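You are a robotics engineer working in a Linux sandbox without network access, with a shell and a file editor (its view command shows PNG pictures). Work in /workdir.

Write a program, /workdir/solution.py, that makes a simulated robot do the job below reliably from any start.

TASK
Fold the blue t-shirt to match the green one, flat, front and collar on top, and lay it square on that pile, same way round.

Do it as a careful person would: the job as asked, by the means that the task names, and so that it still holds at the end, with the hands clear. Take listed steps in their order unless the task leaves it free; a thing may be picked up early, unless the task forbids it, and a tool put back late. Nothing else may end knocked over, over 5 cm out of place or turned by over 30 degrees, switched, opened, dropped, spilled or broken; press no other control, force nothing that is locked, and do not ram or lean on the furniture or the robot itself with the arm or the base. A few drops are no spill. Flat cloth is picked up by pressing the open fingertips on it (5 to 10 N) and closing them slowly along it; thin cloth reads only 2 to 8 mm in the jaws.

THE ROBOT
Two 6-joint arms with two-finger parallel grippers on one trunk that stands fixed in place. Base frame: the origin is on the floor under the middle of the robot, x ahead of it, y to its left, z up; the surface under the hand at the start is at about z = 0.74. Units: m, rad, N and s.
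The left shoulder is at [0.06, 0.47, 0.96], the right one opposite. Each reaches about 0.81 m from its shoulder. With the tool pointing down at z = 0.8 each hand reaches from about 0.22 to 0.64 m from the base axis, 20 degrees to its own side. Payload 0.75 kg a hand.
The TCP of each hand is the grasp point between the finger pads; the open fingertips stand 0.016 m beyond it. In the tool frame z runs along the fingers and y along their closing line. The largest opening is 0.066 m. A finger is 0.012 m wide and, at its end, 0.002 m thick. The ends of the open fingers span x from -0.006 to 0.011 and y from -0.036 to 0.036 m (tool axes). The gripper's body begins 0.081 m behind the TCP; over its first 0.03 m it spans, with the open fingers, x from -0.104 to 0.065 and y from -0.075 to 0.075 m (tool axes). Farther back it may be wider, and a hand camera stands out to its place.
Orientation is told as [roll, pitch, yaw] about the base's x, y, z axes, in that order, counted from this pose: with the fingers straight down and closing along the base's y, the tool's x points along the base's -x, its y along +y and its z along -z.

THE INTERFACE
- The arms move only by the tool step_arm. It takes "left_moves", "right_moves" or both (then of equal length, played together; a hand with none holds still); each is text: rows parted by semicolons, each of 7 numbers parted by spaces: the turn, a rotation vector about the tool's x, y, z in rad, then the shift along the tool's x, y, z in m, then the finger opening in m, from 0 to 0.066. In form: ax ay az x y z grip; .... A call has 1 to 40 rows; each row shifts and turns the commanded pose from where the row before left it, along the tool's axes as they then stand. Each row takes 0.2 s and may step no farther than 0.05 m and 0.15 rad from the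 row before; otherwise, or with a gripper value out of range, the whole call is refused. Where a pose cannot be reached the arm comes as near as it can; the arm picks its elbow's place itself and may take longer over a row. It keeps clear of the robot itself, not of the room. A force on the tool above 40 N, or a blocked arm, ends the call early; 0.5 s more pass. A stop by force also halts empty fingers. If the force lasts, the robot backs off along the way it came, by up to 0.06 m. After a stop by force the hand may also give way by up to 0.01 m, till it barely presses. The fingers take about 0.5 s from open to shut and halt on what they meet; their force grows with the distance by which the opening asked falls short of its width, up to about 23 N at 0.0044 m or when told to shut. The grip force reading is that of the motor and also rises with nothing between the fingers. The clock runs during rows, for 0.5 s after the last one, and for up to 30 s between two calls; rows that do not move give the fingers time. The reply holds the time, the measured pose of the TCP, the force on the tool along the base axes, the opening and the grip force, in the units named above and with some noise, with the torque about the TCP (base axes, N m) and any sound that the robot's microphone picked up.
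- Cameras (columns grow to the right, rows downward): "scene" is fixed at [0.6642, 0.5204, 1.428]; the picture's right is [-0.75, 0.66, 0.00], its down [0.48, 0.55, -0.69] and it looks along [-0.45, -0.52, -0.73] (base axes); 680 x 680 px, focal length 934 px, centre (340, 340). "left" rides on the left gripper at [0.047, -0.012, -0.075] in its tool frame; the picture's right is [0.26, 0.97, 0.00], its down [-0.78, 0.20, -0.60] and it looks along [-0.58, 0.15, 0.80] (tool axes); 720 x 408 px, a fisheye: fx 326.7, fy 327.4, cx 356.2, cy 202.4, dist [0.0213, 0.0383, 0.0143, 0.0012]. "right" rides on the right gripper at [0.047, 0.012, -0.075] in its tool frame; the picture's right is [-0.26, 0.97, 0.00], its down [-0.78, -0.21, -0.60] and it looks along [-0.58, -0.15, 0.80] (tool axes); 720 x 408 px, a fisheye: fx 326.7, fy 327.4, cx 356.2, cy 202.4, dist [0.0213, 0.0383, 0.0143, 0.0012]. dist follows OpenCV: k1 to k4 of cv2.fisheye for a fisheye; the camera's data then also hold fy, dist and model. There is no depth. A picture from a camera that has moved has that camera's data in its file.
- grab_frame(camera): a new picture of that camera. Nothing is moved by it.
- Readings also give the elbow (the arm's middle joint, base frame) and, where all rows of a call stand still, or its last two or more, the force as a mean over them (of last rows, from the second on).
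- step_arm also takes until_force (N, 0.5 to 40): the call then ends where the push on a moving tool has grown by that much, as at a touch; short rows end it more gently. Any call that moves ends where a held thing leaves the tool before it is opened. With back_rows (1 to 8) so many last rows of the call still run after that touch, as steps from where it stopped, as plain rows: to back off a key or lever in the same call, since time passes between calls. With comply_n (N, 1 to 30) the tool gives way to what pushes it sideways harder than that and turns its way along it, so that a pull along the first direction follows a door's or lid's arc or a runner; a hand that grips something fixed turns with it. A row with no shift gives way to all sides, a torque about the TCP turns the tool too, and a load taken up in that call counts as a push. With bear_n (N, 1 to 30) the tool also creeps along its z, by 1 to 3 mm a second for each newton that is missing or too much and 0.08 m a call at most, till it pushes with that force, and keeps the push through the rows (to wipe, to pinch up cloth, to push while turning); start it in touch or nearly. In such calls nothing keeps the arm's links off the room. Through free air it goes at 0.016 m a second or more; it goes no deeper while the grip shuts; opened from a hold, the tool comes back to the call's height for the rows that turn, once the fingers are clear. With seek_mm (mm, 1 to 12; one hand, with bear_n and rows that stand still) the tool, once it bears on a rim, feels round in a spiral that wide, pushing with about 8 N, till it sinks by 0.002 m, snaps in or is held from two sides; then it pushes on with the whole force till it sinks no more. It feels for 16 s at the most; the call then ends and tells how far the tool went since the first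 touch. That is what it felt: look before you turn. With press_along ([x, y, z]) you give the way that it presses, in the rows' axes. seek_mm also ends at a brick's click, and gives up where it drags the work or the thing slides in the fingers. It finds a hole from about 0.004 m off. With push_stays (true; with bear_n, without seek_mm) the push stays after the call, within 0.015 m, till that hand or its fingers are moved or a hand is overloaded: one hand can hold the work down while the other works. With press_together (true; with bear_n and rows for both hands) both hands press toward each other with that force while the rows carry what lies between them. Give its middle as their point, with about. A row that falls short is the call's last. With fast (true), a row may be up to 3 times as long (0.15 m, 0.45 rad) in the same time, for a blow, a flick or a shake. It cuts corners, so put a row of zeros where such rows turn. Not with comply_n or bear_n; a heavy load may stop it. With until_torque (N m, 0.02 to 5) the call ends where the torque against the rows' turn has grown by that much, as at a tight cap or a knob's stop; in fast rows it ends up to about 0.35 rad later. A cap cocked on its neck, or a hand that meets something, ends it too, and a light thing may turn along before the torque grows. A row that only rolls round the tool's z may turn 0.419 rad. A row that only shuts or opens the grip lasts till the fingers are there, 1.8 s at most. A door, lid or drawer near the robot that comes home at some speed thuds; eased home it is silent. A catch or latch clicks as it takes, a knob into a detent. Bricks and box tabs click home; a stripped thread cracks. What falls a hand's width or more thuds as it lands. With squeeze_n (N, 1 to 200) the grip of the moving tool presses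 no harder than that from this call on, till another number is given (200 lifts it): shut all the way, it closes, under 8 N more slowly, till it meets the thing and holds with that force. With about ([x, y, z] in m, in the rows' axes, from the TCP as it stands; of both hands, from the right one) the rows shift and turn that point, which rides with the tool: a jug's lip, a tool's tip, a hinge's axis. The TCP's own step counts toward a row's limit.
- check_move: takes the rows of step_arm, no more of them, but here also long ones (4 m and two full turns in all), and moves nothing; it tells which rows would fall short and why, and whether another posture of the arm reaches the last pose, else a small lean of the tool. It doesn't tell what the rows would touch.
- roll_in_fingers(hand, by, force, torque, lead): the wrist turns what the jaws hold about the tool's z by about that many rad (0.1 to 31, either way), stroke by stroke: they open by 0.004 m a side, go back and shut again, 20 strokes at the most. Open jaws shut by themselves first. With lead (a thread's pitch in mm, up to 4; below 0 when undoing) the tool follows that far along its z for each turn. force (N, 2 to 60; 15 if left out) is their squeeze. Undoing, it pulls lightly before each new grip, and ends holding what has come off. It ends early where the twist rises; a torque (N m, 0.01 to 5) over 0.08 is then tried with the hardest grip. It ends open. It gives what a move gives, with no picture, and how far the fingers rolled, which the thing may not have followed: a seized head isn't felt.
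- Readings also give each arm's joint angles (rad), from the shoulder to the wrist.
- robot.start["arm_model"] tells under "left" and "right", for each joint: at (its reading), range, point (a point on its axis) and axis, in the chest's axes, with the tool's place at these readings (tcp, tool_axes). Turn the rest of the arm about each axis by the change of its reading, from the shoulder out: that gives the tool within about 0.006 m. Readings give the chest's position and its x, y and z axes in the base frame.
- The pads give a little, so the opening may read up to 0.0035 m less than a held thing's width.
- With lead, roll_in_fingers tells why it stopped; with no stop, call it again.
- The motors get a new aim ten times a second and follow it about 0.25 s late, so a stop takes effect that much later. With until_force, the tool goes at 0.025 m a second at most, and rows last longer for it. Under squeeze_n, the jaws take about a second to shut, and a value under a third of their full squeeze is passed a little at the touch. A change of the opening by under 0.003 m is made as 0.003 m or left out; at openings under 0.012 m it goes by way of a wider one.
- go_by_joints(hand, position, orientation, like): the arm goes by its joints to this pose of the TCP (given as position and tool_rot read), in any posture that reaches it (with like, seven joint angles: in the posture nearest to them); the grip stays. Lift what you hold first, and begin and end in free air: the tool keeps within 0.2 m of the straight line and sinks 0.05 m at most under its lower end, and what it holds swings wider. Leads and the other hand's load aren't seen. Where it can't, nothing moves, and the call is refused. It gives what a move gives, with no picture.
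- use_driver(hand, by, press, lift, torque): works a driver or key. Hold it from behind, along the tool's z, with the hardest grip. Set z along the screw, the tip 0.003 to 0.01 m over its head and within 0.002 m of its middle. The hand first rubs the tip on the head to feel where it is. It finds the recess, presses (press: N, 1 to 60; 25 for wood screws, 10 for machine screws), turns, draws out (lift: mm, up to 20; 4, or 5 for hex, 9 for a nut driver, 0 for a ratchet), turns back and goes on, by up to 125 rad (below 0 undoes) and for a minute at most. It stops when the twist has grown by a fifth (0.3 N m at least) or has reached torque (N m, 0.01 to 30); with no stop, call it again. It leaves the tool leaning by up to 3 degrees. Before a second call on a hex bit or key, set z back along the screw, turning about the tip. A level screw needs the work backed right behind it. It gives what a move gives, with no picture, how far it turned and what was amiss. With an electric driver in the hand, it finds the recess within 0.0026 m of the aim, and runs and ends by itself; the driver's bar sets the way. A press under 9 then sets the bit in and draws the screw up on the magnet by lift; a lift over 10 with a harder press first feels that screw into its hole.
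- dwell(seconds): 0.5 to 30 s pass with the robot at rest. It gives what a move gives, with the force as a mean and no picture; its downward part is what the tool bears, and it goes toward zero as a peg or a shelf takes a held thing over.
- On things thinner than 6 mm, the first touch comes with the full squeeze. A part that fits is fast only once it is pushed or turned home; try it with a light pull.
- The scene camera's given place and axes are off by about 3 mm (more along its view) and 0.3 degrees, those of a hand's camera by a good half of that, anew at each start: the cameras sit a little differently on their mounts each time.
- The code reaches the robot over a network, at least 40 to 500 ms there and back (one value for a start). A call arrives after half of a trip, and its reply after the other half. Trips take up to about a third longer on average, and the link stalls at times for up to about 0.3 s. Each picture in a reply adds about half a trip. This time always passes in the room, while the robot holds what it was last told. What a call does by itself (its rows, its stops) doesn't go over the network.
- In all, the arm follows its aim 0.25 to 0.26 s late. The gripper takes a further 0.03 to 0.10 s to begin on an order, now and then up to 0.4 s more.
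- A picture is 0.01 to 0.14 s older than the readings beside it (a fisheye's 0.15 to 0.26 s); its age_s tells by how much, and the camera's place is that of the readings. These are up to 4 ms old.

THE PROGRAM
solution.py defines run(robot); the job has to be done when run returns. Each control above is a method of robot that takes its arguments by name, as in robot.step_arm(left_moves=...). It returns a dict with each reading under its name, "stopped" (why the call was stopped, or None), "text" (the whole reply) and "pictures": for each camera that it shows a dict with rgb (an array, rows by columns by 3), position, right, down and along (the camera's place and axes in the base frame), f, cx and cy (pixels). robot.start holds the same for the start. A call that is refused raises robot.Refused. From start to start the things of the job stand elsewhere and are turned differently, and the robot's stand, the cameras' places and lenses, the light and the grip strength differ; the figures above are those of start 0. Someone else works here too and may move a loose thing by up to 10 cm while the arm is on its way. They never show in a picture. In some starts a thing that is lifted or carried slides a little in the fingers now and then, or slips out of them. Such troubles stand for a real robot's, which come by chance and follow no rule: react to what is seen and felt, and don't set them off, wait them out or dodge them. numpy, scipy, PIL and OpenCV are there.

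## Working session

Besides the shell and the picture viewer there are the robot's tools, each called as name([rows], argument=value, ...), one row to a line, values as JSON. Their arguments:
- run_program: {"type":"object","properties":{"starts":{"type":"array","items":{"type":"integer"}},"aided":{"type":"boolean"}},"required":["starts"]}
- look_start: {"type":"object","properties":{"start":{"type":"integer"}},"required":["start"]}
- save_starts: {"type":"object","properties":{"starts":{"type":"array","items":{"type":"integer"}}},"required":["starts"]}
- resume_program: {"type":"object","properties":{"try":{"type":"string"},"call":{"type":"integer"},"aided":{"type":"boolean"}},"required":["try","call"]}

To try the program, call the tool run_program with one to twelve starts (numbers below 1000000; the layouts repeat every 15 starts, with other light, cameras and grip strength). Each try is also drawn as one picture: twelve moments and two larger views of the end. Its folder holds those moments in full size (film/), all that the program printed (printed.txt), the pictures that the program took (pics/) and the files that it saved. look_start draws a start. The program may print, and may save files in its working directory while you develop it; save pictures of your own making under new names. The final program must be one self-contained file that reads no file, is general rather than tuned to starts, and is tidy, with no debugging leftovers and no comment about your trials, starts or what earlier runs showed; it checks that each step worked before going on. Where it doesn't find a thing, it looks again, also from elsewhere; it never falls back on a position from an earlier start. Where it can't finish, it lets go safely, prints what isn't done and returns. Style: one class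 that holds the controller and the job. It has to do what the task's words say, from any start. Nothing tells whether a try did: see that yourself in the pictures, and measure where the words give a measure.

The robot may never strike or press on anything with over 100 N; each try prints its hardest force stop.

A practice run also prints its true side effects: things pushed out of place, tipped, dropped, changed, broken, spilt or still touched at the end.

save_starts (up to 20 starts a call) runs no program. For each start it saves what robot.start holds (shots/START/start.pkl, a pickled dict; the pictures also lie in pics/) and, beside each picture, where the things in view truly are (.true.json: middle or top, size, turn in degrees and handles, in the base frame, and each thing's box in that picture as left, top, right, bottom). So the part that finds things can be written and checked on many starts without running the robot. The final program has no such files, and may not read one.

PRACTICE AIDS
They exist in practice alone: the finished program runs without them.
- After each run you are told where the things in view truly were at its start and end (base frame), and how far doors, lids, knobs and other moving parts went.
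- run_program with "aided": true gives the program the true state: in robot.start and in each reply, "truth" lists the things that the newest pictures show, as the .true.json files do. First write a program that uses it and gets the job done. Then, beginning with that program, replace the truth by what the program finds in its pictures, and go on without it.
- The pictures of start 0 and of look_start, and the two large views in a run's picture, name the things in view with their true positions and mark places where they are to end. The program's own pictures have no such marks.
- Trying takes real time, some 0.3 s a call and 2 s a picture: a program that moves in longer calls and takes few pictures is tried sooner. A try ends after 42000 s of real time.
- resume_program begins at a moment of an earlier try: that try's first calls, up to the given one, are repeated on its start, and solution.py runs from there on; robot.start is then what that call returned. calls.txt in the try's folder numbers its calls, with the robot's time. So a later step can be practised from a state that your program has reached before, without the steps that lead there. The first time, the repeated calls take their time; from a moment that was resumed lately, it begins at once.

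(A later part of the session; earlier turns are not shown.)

View /tmp/m0.png

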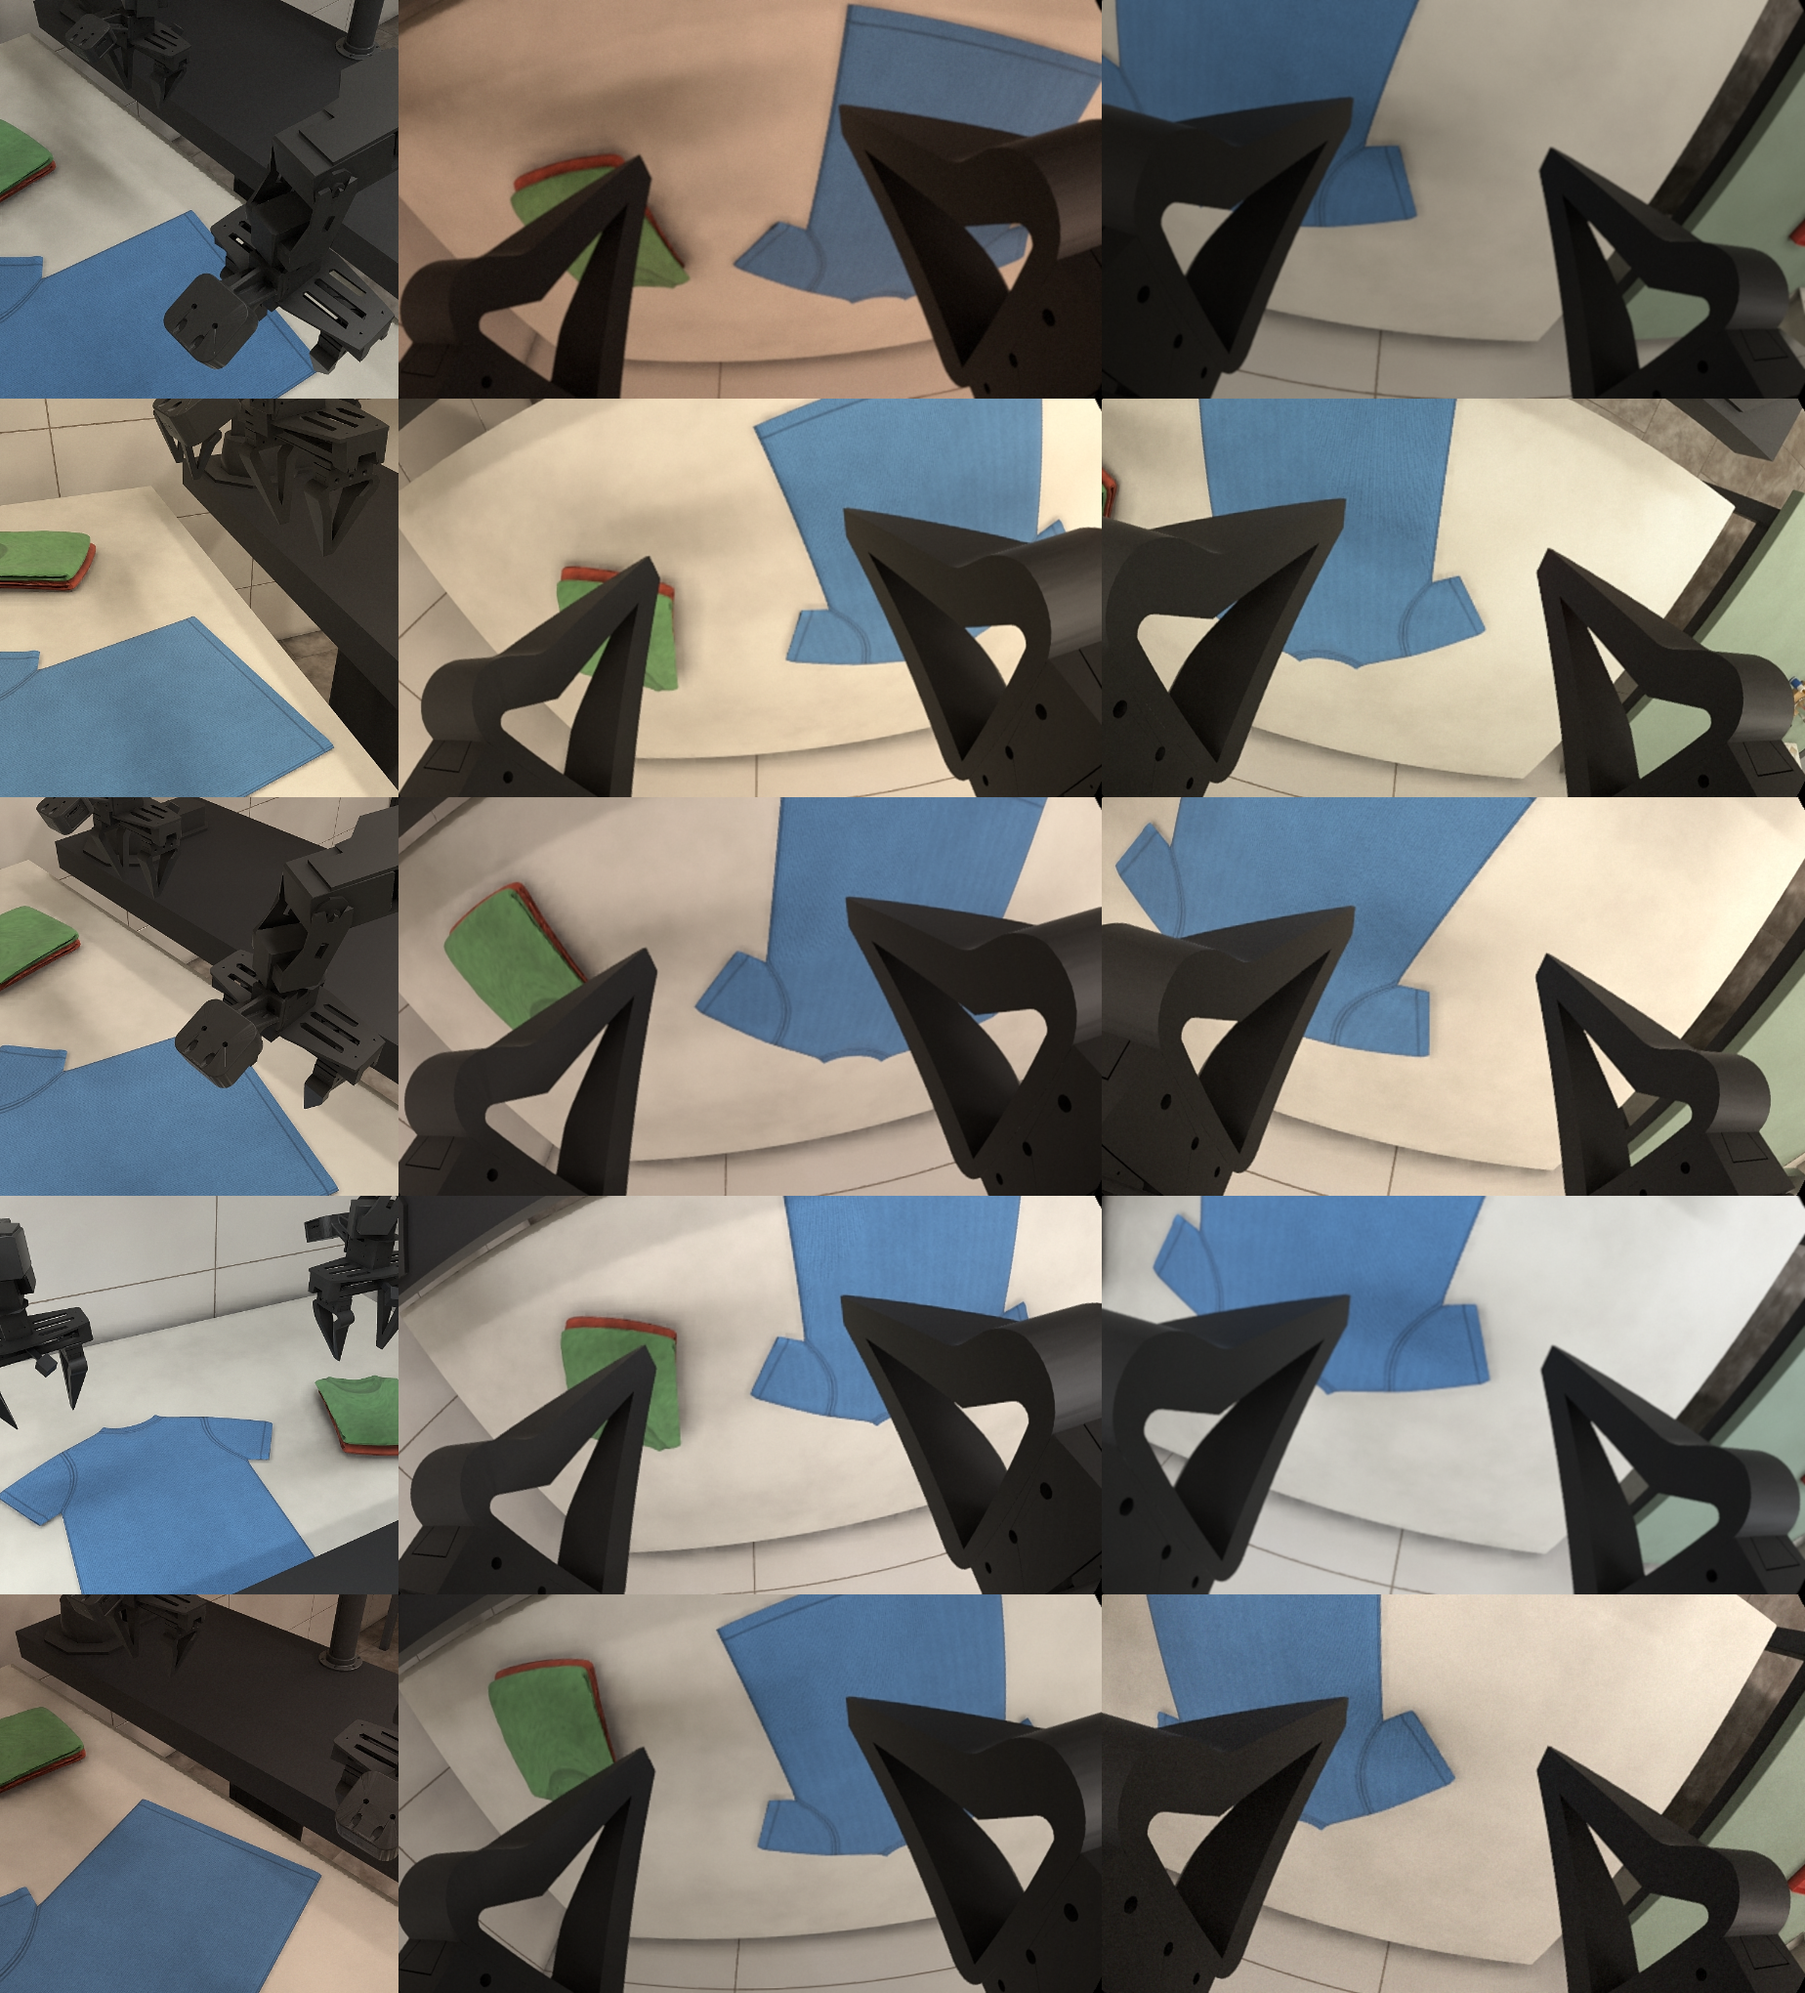

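View /tmp/m1.png

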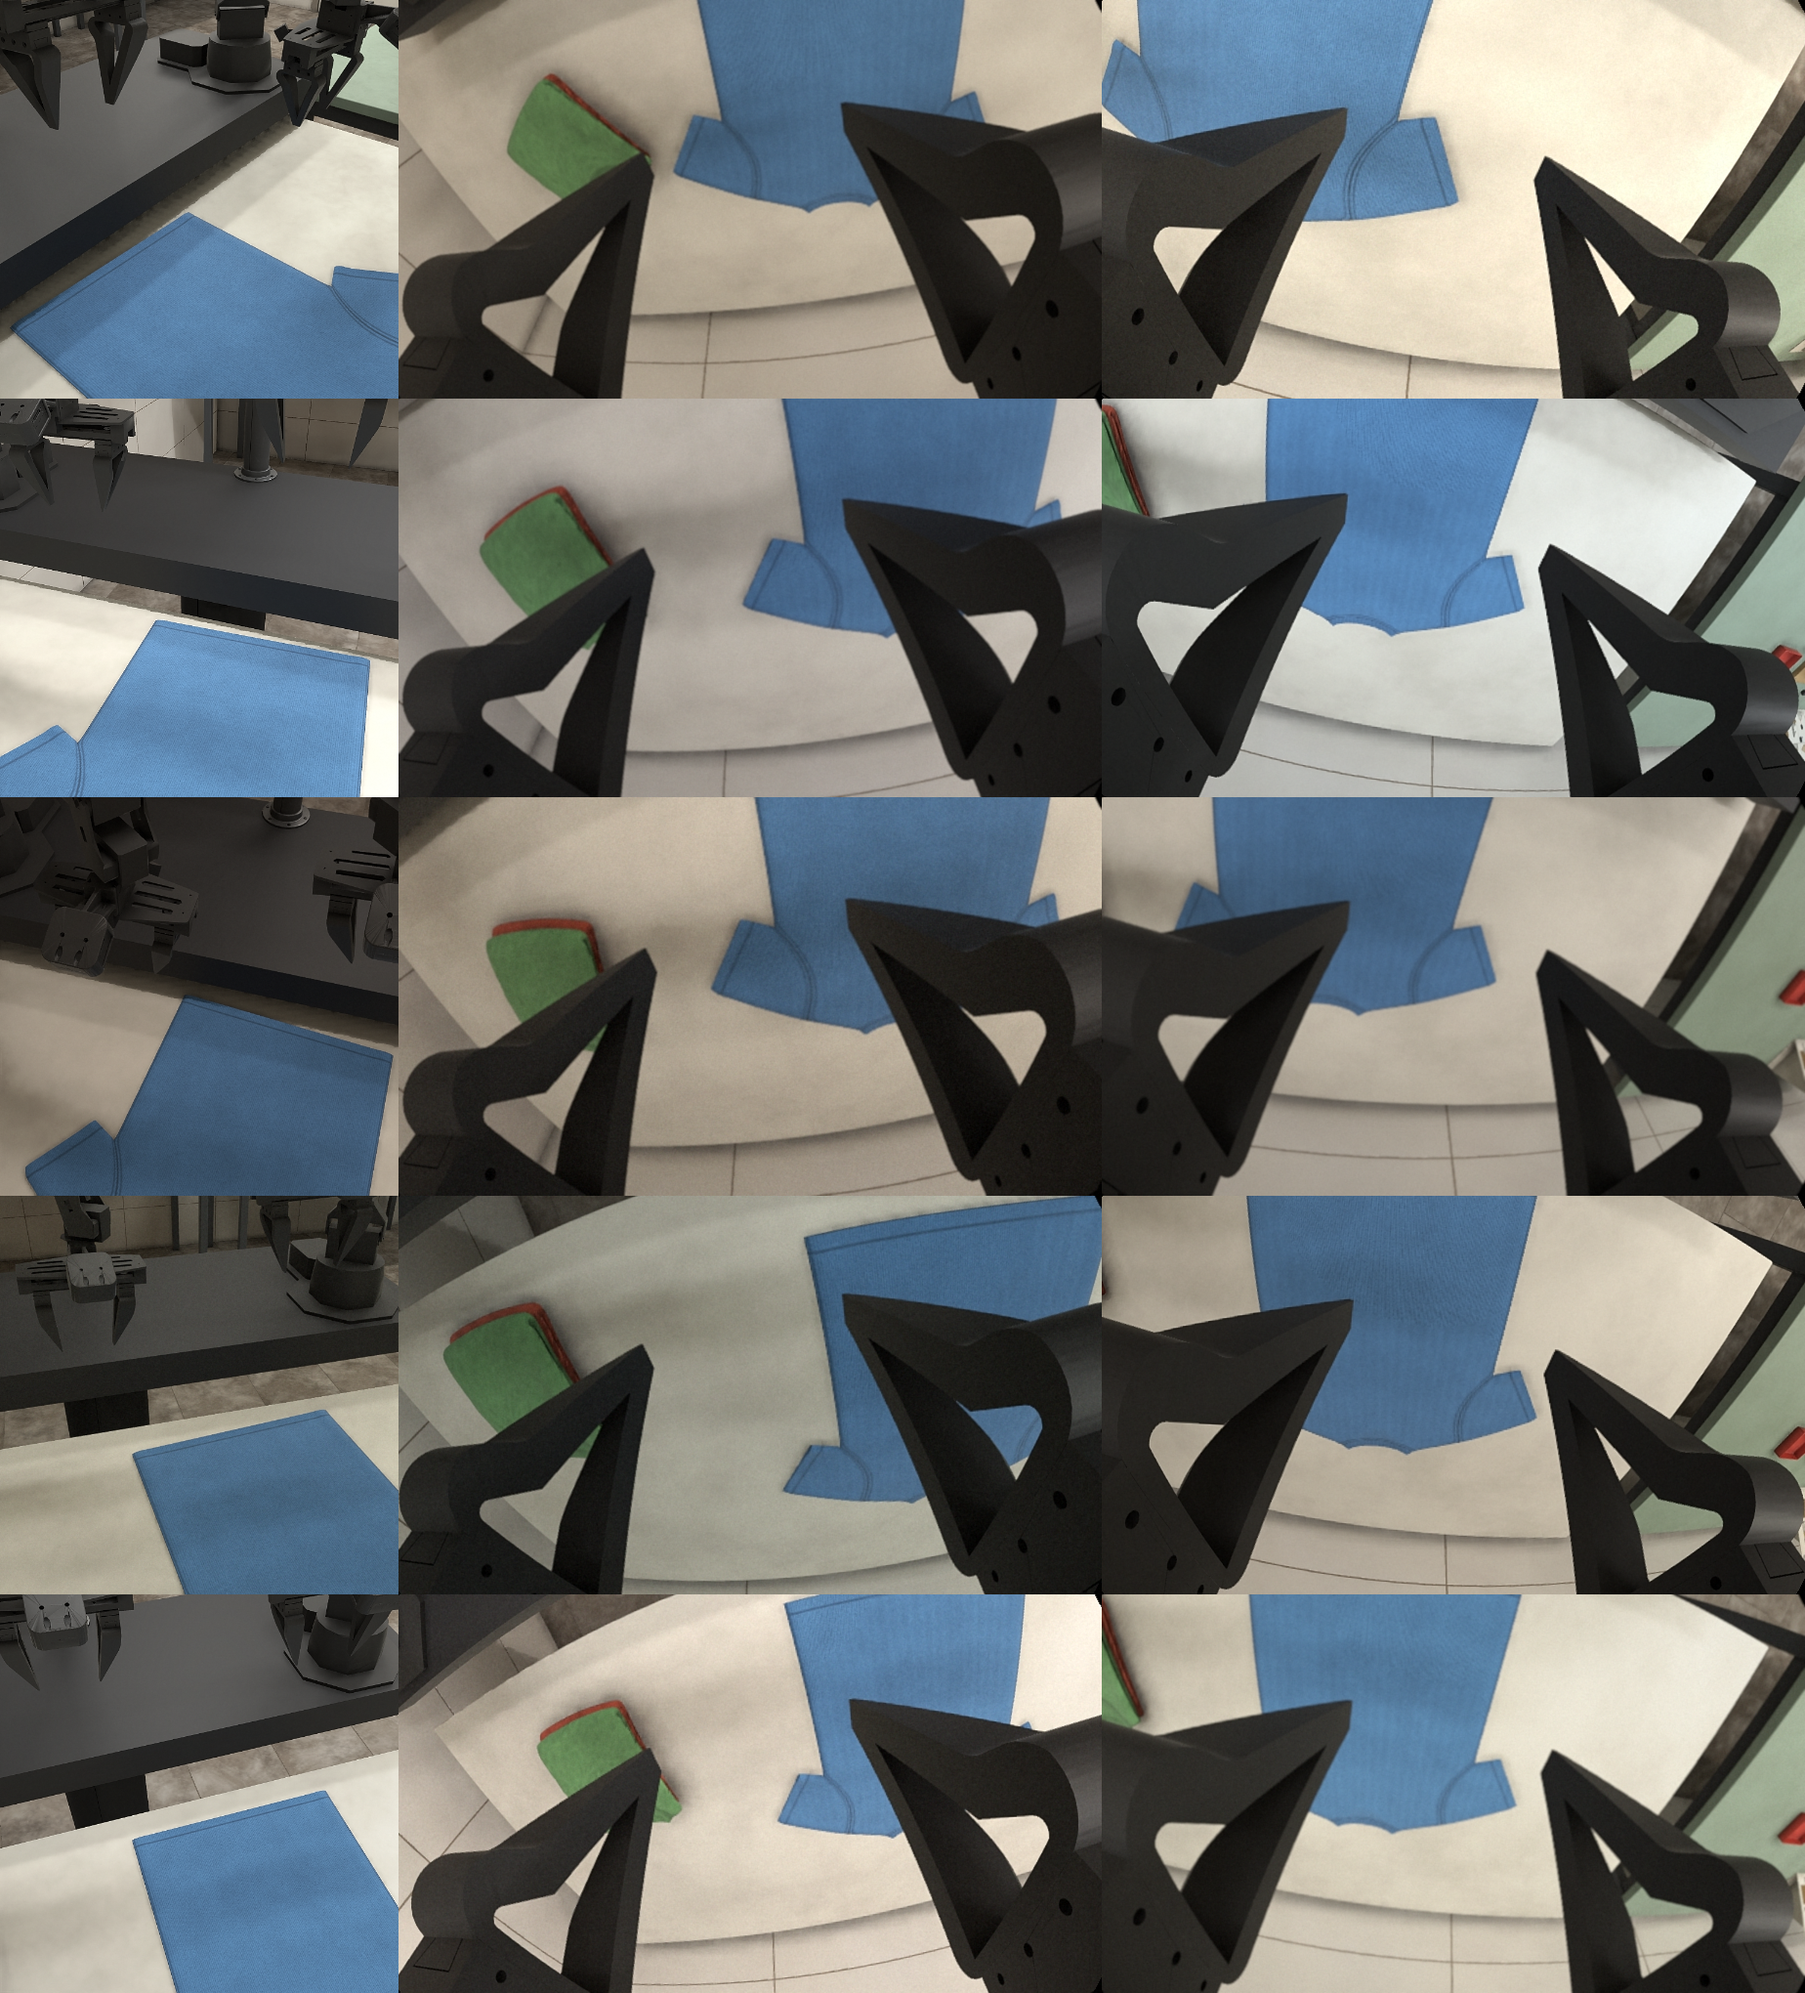

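View /tmp/m2.png

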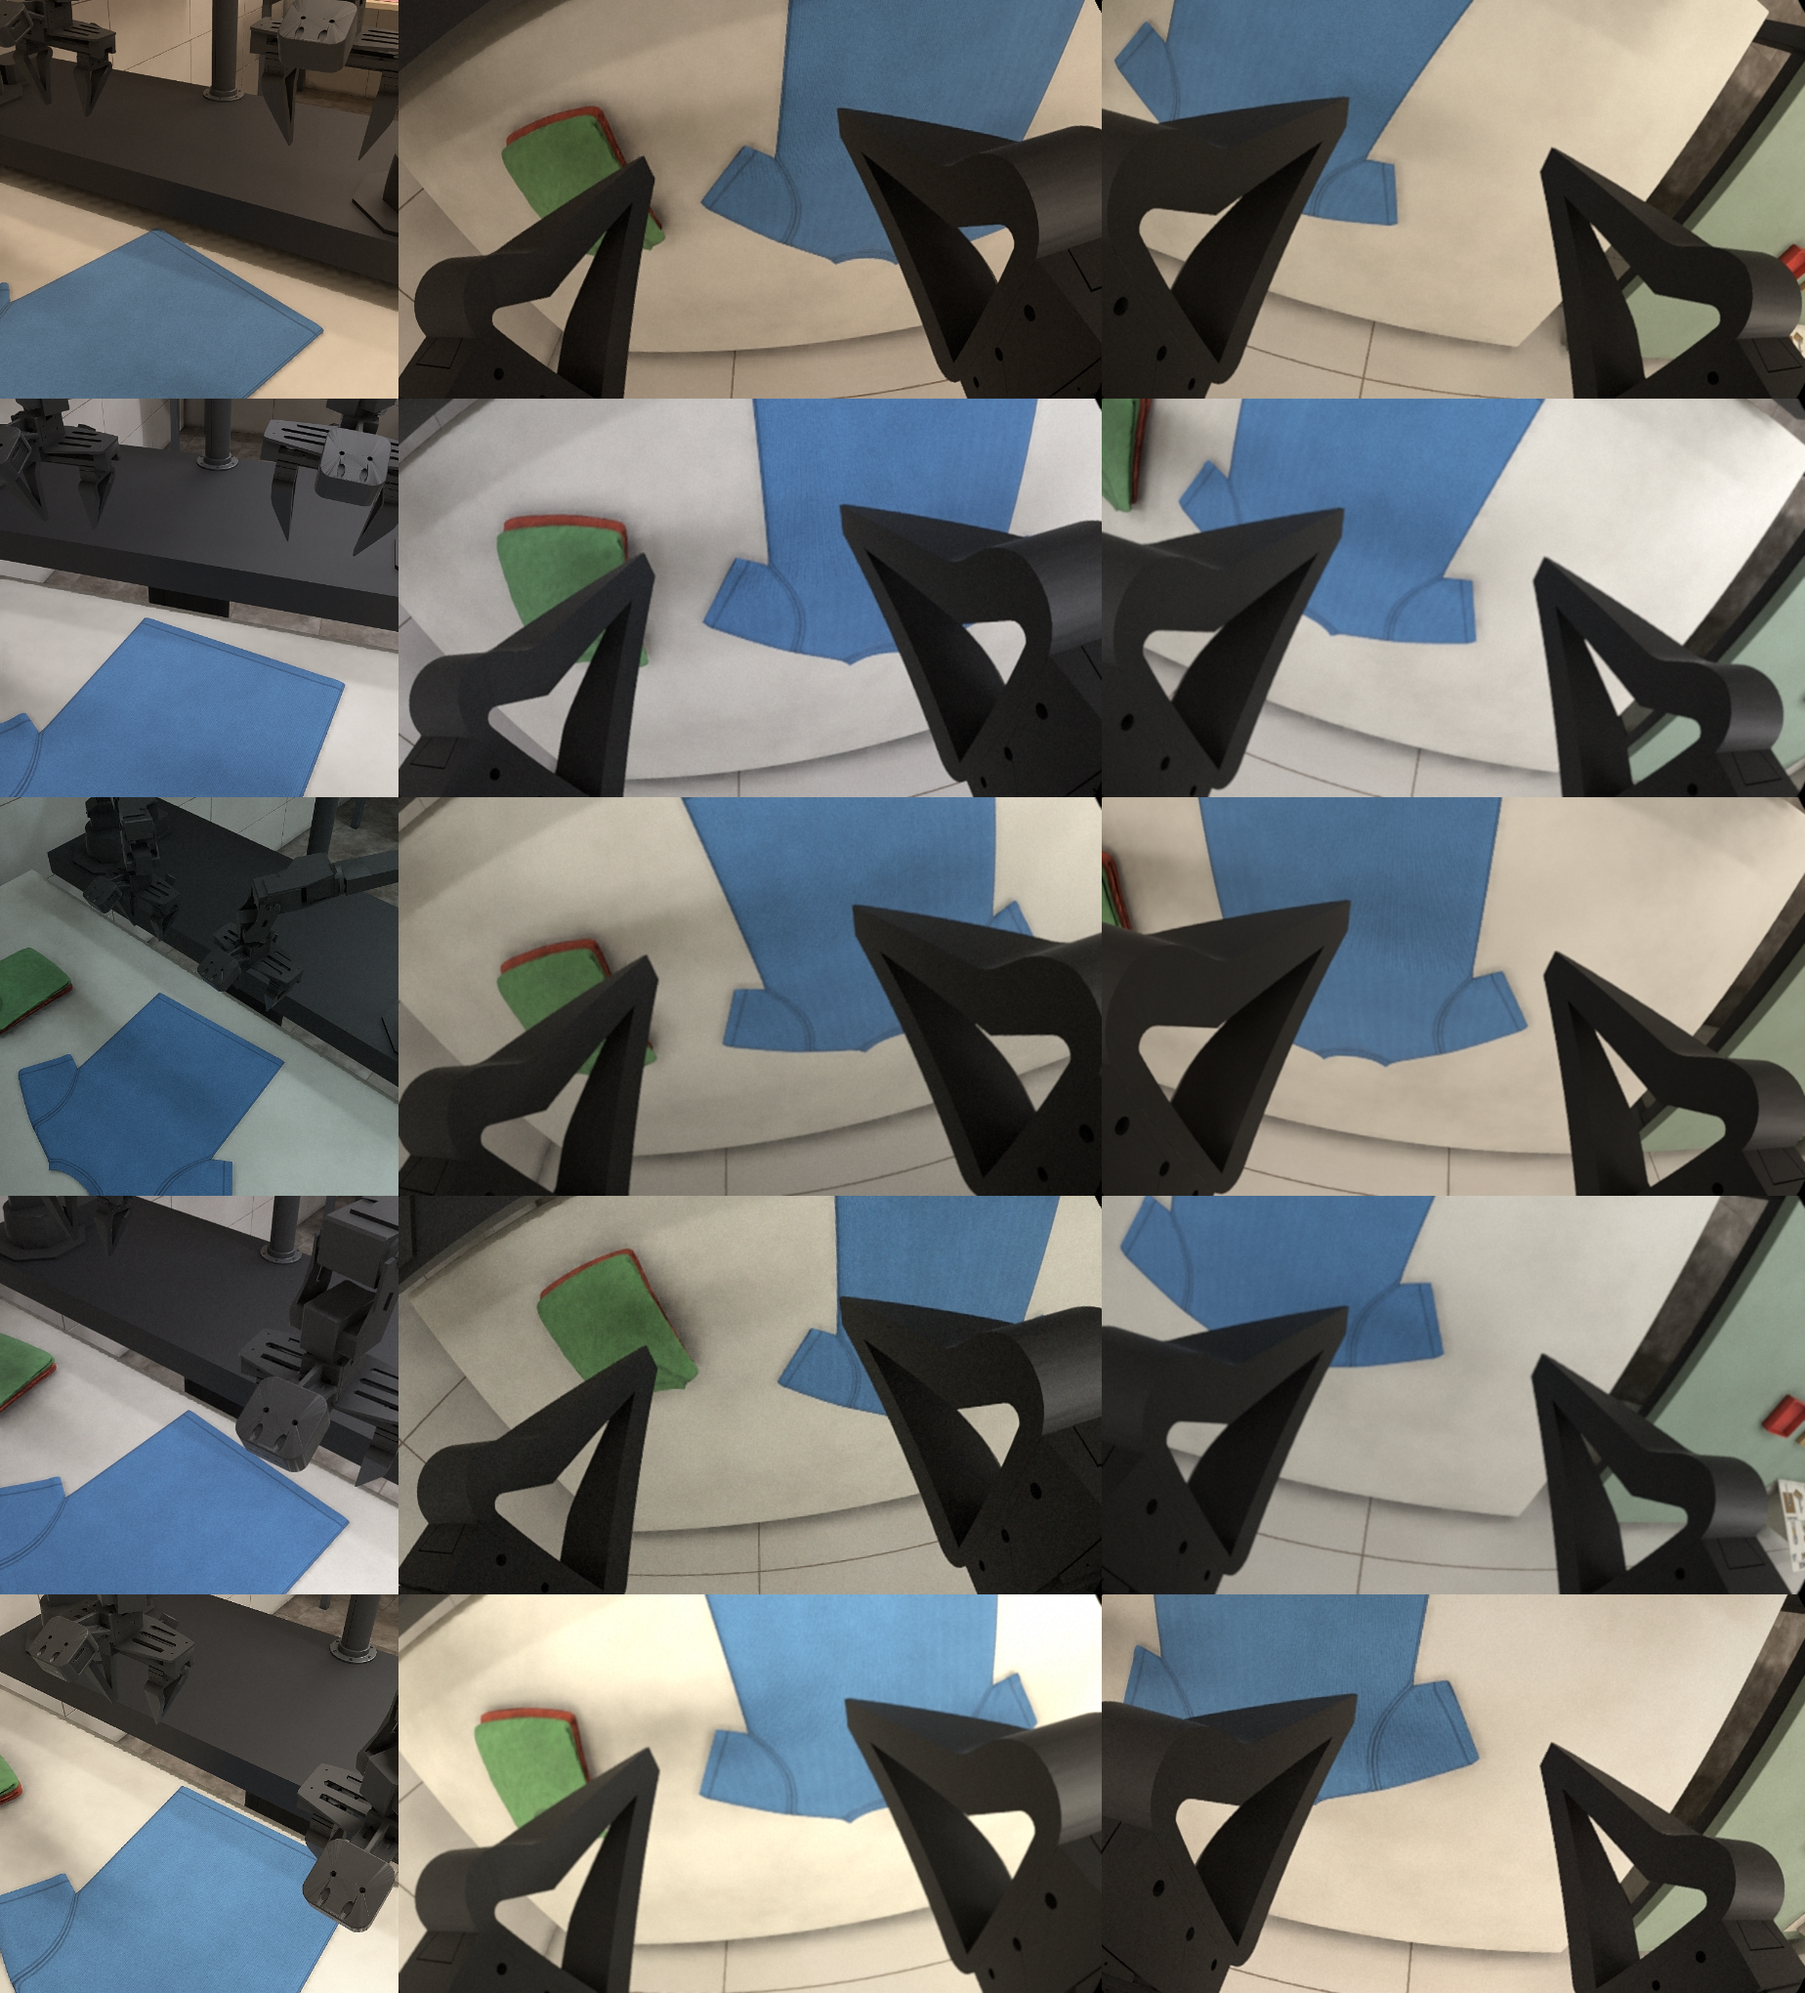

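```bash
mkdir -p /workdir/dev; cd /workdir/dev; cat > geo.py <<'EOF'
import numpy as np, cv2, pickle, json
from scipy.spatial.transform import Rotation as Rot
def camR(p): return np.array([p['right'],p['down'],p['along']],float).T
def project(p,P,R=None,C=None):
    R=camR(p) if R is None else R
    C=np.array(p['position']) if C is None else C
    q=(np.asarray(P,float)-C)@R
    if p.get('model')=='fisheye':
        r=np.hypot(q[...,0],q[...,1])+1e-12; th=np.arctan2(r,q[...,2]); k=p['dist']; t2=th*th
        d=th*(1+t2*(k[0]+t2*(k[1]+t2*(k[2]+t2*k[3]))))
        return np.stack([p['cx']+p['f']*d*q[...,0]/r,p['cy']+p['fy']*d*q[...,1]/r],-1)
    z=np.where(q[...,2]>1e-3,q[...,2],1e-3)
    return np.stack([p['cx']+p['f']*q[...,0]/z,p['cy']+p['f']*q[...,1]/z],-1)
def rays(p,uv):
    uv=np.asarray(uv,float)
    x=(uv[...,0]-p['cx'])/p['f']; y=(uv[...,1]-p['cy'])/p.get('fy',p['f'])
    if p.get('model')=='fisheye':
        d=np.hypot(x,y)+1e-12; th=d.copy(); k=p['dist']
        for _ in range(8):
            t2=th*th
            th=th-(th*(1+t2*(k[0]+t2*(k[1]+t2*(k[2]+t2*k[3]))))-d)/(1+t2*(3*k[0]+t2*(5*k[1]+t2*(7*k[2]+t2*9*k[3]))))
        return np.stack([np.sin(th)*x/d,np.sin(th)*y/d,np.cos(th)],-1)
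    v=np.stack([x,y,np.ones_like(x)],-1); return v/np.linalg.norm(v,axis=-1,keepdims=True)
def onplane(p,uv,z,R=None,C=None):
    R=camR(p) if R is None else R
    C=np.array(p['position']) if C is None else C
    d=rays(p,uv)@R.T
    return C+d*((z-C[2])/d[...,2])[...,None]
def ortho(p,z=0.742,x=(0.05,1.05),y=(-0.8,0.8),res=0.002,R=None,C=None):
    X,Y=np.meshgrid(np.arange(x[1],x[0],-res),np.arange(y[1],y[0],-res),indexing='ij')
    uv=project(p,np.stack([X,Y,np.full_like(X,z)],-1),R,C).astype(np.float32)
    return cv2.remap(p['rgb'],uv[...,0],uv[...,1],cv2.INTER_LINEAR)
def topx(P,x=(0.05,1.05),y=(-0.8,0.8),res=0.002):
    return (int(round((y[1]-P[1])/res)),int(round((x[1]-P[0])/res)))
def load_start(i):
    s=pickle.load(open(f'/workdir/shots/{i}/start.pkl','rb')); T={}
    for c in ['scene','left','right']:
        for o in json.load(open(f'/workdir/shots/{i}/pics/000_{c}.true.json'))['things']: T[o['name']]=o
    return s,T
EOF
python3 -c "
from geo import *
rows=[]
for i in [12,3,9]:
    s,T=load_start(i); r=[]
    for c in ['scene','right','left']:
        o=ortho(s['pictures'][c],res=0.003)
        for q in T['blue t-shirt']['corners']+[T['blue t-shirt']['neck'],T['folded green t-shirt']['centre']]: cv2.circle(o,topx(q,res=0.003),2,(255,0,0),-1)
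        r.append(o)
    rows.append(np.hstack(r))
cv2.imwrite('/tmp/a.png',np.vstack(rows)[:,:,::-1])
"
```

```text
(no output)
```

View /tmp/a.png

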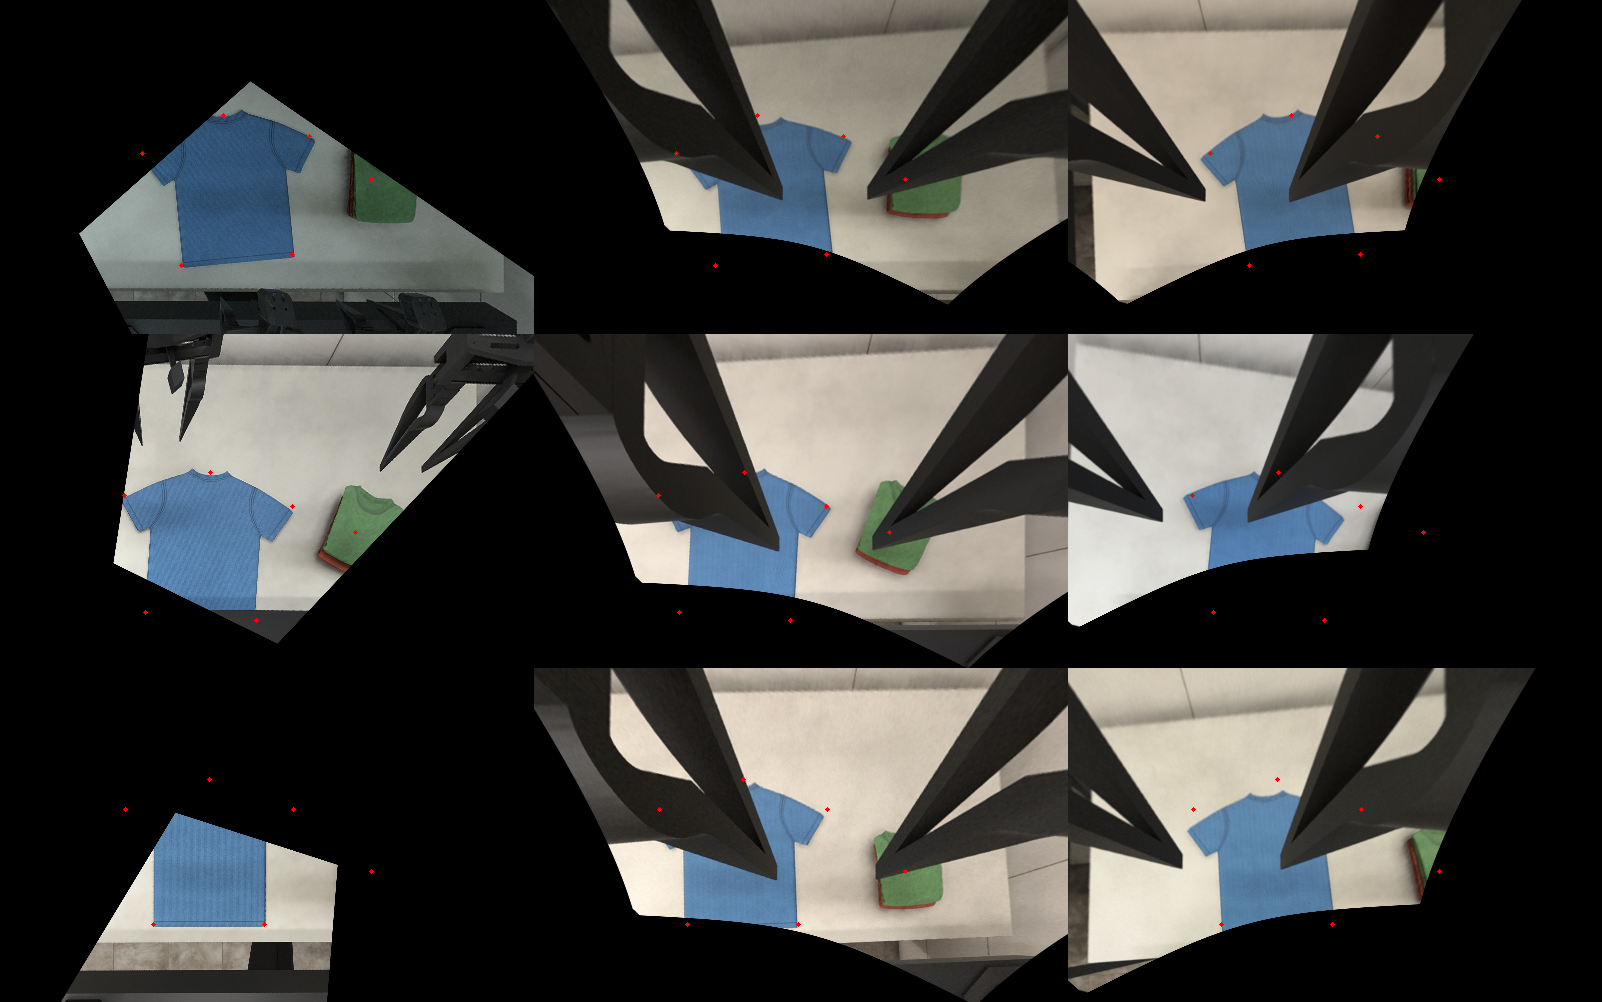

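```bash
cd /workdir/dev; cat > base.py <<'EOF'
import numpy as np, cv2, pickle, time
from scipy.spatial.transform import Rotation as Rot
R0=np.diag([-1.,1.,-1.])
def rpyR(rpy): return Rot.from_euler('xyz',rpy).as_matrix()@R0
def toolR(yaw=0,tilt=0,toward=0):
    ax=np.array([np.sin(toward),-np.cos(toward),0])
    return Rot.from_rotvec(ax*tilt).as_matrix()@Rot.from_euler('z',yaw).as_matrix()@R0
class Base:
    def __init__(s,robot):
        s.r=robot; s.last=robot.start; s.log=[]; s.t0=time.time()
        s.cmd={h:s.pose(h) for h in('left','right')}; s.grip={h:s.last[h+'_opening'] for h in('left','right')}
    def pose(s,h): return np.array(s.last[h+'_position'],float),rpyR(s.last[h+'_tool_rot'])
    def show(s,tag,hands=('left','right')):
        l=s.last
        for h in hands:
            print(f"{tag} t={l['time_s']} {h} p={l[h+'_position']} cmd={np.round(s.cmd[h][0],4).tolist()} rot={l[h+'_tool_rot']} F={l[h+'_ft_force']} o={l[h+'_opening']} g={l[h+'_grasp_force']} stop={l['stopped']} pics={list(l.get('pictures',{}))}")
    def rows(s,h,way):
        p,R=s.cmd[h]; out=[]
        for q,Q,g in way:
            out.append(' '.join(f'{v:.5f}' for v in [*Rot.from_matrix(R.T@Q).as_rotvec(),*(R.T@(q-p)),g])); p,R=q,Q
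        return ';'.join(out)
    def play(s,ways,**kw):
        n=len(next(iter(ways.values())))
        for i in range(0,n,40):
            a={h+'_moves':s.rows(h,w[i:i+40]) for h,w in ways.items()}
            s.last=s.r.step_arm(**a,**kw)
            for h,w in ways.items():
                q,Q,g=w[i:i+40][-1]; s.cmd[h]=(q,Q); s.grip[h]=g
        return s.last
    def line(s,h,q,Q,g,n,frm=None):
        p,R=frm or s.cmd[h]; Q=R if Q is None else Q; q=np.array(q,float); g=s.grip[h] if g is None else g
        w=Rot.from_matrix(R.T@Q).as_rotvec()
        return [(p+(q-p)*k/n,R@Rot.from_rotvec(w*k/n).as_matrix(),g) for k in range(1,n+1)]
    def move(s,goals,step=0.04,**kw):
        n=1
        for h,(q,Q,g) in goals.items():
            p,R=s.cmd[h]; Q=R if Q is None else Q
            n=max(n,int(np.ceil(np.linalg.norm(np.array(q)-p)/step)),int(np.ceil(Rot.from_matrix(R.T@Q).magnitude()/0.14)))
        return s.play({h:s.line(h,q,Q,g,n) for h,(q,Q,g) in goals.items()},**kw)
    def snap(s,cam,tag=''):
        r=s.r.grab_frame(camera=cam); p=r['pictures'][cam]
        s.log.append(dict(tag=tag,cam=cam,pic=p,read={k:v for k,v in r.items() if k!='pictures'},last={k:v for k,v in s.last.items() if k!='pictures'}))
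        return r
    def save(s): pickle.dump(s.log,open('log.pkl','wb'))
EOF
cat > e1.py <<'EOF'
def run(robot):
    b=Base(robot); b.show('start')
    T={o['name']:o for o in robot.start['truth']} if isinstance(robot.start['truth'],list) else robot.start['truth']
    print(T)
    for k in range(2):
        b.move({'right':(b.cmd['right'][0],None,None)}); b.show('zero',['right'])
    print(b.last['text'])
    b.move({'right':([0.40,-0.3,1.0],toolR(),0.0),'left':([0.35,0.3,1.1],toolR(),0.0)}); b.show('m1')
    for k in range(2):
        b.move({'right':(b.cmd['right'][0],None,None)}); b.show('zero',['right'])
    r=b.snap('right'); print(r['text'],r.keys()); b.snap('left')
    c=np.array(T['blue t-shirt']['own_corners'][0])
    p=c+[0.03,0.04,0.05]
    b.move({'right':([p[0],p[1],0.95],toolR(),0.05),'left':([0.35,0.5,1.1],toolR(),0.0)}); b.show('m2')
    b.move({'right':(p,toolR(),0.05)}); b.show('m3',['right']); b.snap('right')
    b.move({'right':(p-[0,0,0.025],None,None)},step=0.01); b.show('m4',['right'])
    b.play({'right':b.line('right',b.cmd['right'][0],None,0.05,8)},bear_n=6); b.show('bear',['right']); print(b.last['text'])
    b.snap('scene')
    P,R=b.cmd['right']
    b.play({'right':[(P,R,g) for g in np.linspace(0.045,0,10)]+[(P,R,0)]*2},bear_n=6); b.show('close',['right']); print(b.last['text'])
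    b.snap('scene'); b.snap('right')
    b.move({'right':(P+[0,0,0.12],None,0)},step=0.02); b.show('lift',['right']); print(b.last['text'])
    b.snap('scene'); r=b.snap('right'); print(r.get('truth'))
    b.save()
EOF
cat base.py e1.py > ../solution.py
```

```text
(no output)
```

run_program(starts=[12], aided=true)

```text
start 12: the program ran to its end; ended at 28 s after 19 calls; force stops 0; side effects: duck tee is still touched; picture: runs/002_start12/film.png
truly, at the start (base frame, m): blue t-shirt middle [0.502, 0.112, 0.742], its own corners (two of the hem, then the upper outer ends) [[0.288, -0.075, 0.742], [0.256, 0.256, 0.742], [0.591, 0.374, 0.742], [0.641, -0.128, 0.743]], the middle of its top edge [0.704, 0.132, 0.742], 100% lying open; folded green t-shirt middle [0.514, -0.313, 0.771], turned -92.0 degrees; folded red t-shirt middle [0.513, -0.324, 0.75], turned -95.0 degrees
truly, at the end (base frame, m): blue t-shirt middle [0.475, 0.087, 0.753], its own corners (two of the hem, then the upper outer ends) [[0.277, -0.038, 0.808], [0.226, 0.19, 0.747], [0.552, 0.352, 0.743], [0.605, -0.144, 0.742]], the middle of its top edge [0.673, 0.113, 0.742], 95% lying open; folded green t-shirt middle [0.514, -0.313, 0.771], turned -92.0 degrees; folded red t-shirt middle [0.513, -0.324, 0.75], turned -95.0 degrees
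7] rot=[0.017, -0.016, 0.004] F=[0.0, -3.0, 8.2] o=0.0042 g=6.1 stop=None pics=[]
time_s: 24.3
left_position: [0.3501, 0.5006, 1.0961]
left_tool_rot: [-0.016, 0.005, 0.004]
left_ft_force: [1.7, -1.1, 1.6]
left_mean force: [2.06, 0.05, 0.77]
left_ft_torque: [0.03, 0.08, 0.03]
left_opening: 0.0
left_grasp_force: 24.0
left_joint angles: [-0.115, -0.213, 0.0, 1.684, 0.014, 1.679, -0.11]
left_elbow: [0.055, 0.469, 1.2661]
right_position: [0.3224, -0.0305, 0.757]
right_tool_rot: [0.017, -0.016, 0.004]
right_ft_force: [0.0, -3.0, 8.2]
right_mean force: [-0.61, -1.84, 7.71]
right_ft_torque: [0.06, 0.03, -0.03]
right_opening: 0.0042
right_grasp_force: 6.1
right_joint angles: [1.035, 0.808, 0.0, 1.354, -0.005, 0.956, 1.033]
right_elbow: [0.192, -0.248, 1.124]
right joints allow a turn about the tool's z of: [1.92, -4.014]
chest position: [-0.0, 0.0001, 0.9601]
chest axes: [[1.0, 0.0, 0.0001], [0.0, 1.0, 0.0], [-0.0001, 0.0, 1.0]]
lift t=26.8 right p=[0.3168, -0.0386, 0.8502] cmd=[0.318, -0.035, 0.887] rot=[-0.028, 0.01, 0.005] F=[0.5, -0.1, -3.2] o=0.004 g=5.6 stop=None pics=[]
time_s: 26.8
left_position: [0.3501, 0.5007, 1.0962]
left_tool_rot: [-0.016, 0.005, 0.004]
left_ft_force: [1.4, 0.5, 0.0]
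left_ft_torque: [0.03, 0.08, 0.05]
left_opening: 0.0
left_grasp_force: 23.0
left_joint angles: [-0.115, -0.213, 0.0, 1.684, 0.014, 1.679, -0.11]
left_elbow: [0.055, 0.469, 1.2661]
right_position: [0.3168, -0.0386, 0.8502]
right_tool_rot: [-0.028, 0.01, 0.005]
right_ft_force: [0.5, -0.1, -3.2]
right_ft_torque: [0.08, -0.06, 0.0]
right_opening: 0.004
right_grasp_force: 5.6
right_joint angles: [1.035, 0.653, 0.0, 1.3, -0.003, 1.216, 1.031]
right_elbow: [0.1769, -0.272, 1.1619]
right joints allow a turn about the tool's z of: [1.92, -4.014]
chest position: [0.0001, 0.0001, 0.9601]
chest axes: [[1.0, 0.0, 0.0], [0.0, 1.0, 0.0], [0.0, 0.0, 1.0]]
[{'name': 'blue t-shirt', 'centre': [0.475, 0.087, 0.753], 'corners': [[0.695, 0.061, 0.742], [0.541, 0.357, 0.743], [0.226, 0.19, 0.747], [0.596, -0.152, 0.743]], 'top_z': 0.85, 'own_corners': [[0.277, -0.038, 0.808], [0.226, 0.19, 0.747], [0.552, 0.352, 0.743], [0.605, -0.144, 0.742]], 'lies_open': 0.95, 'neck': [0.673, 0.113, 0.742]}, {'name': 'folded green t-shirt', 'centre': [0.514, -0.313, 0.771], 'size': [0.189, 0.229, 0.021], 'yaw': -92.0, 'tilt': 0, 'foot_top_z': [0.761, 0.782]}, {'name': 'folded red t-shirt', 'centre': [0.513, -0.324, 0.75], 'size': [0.189, 0.229, 0.021], 'yaw': -95.0, 'tilt': 0, 'foot_top_z': [0.738, 0.762]}]
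```

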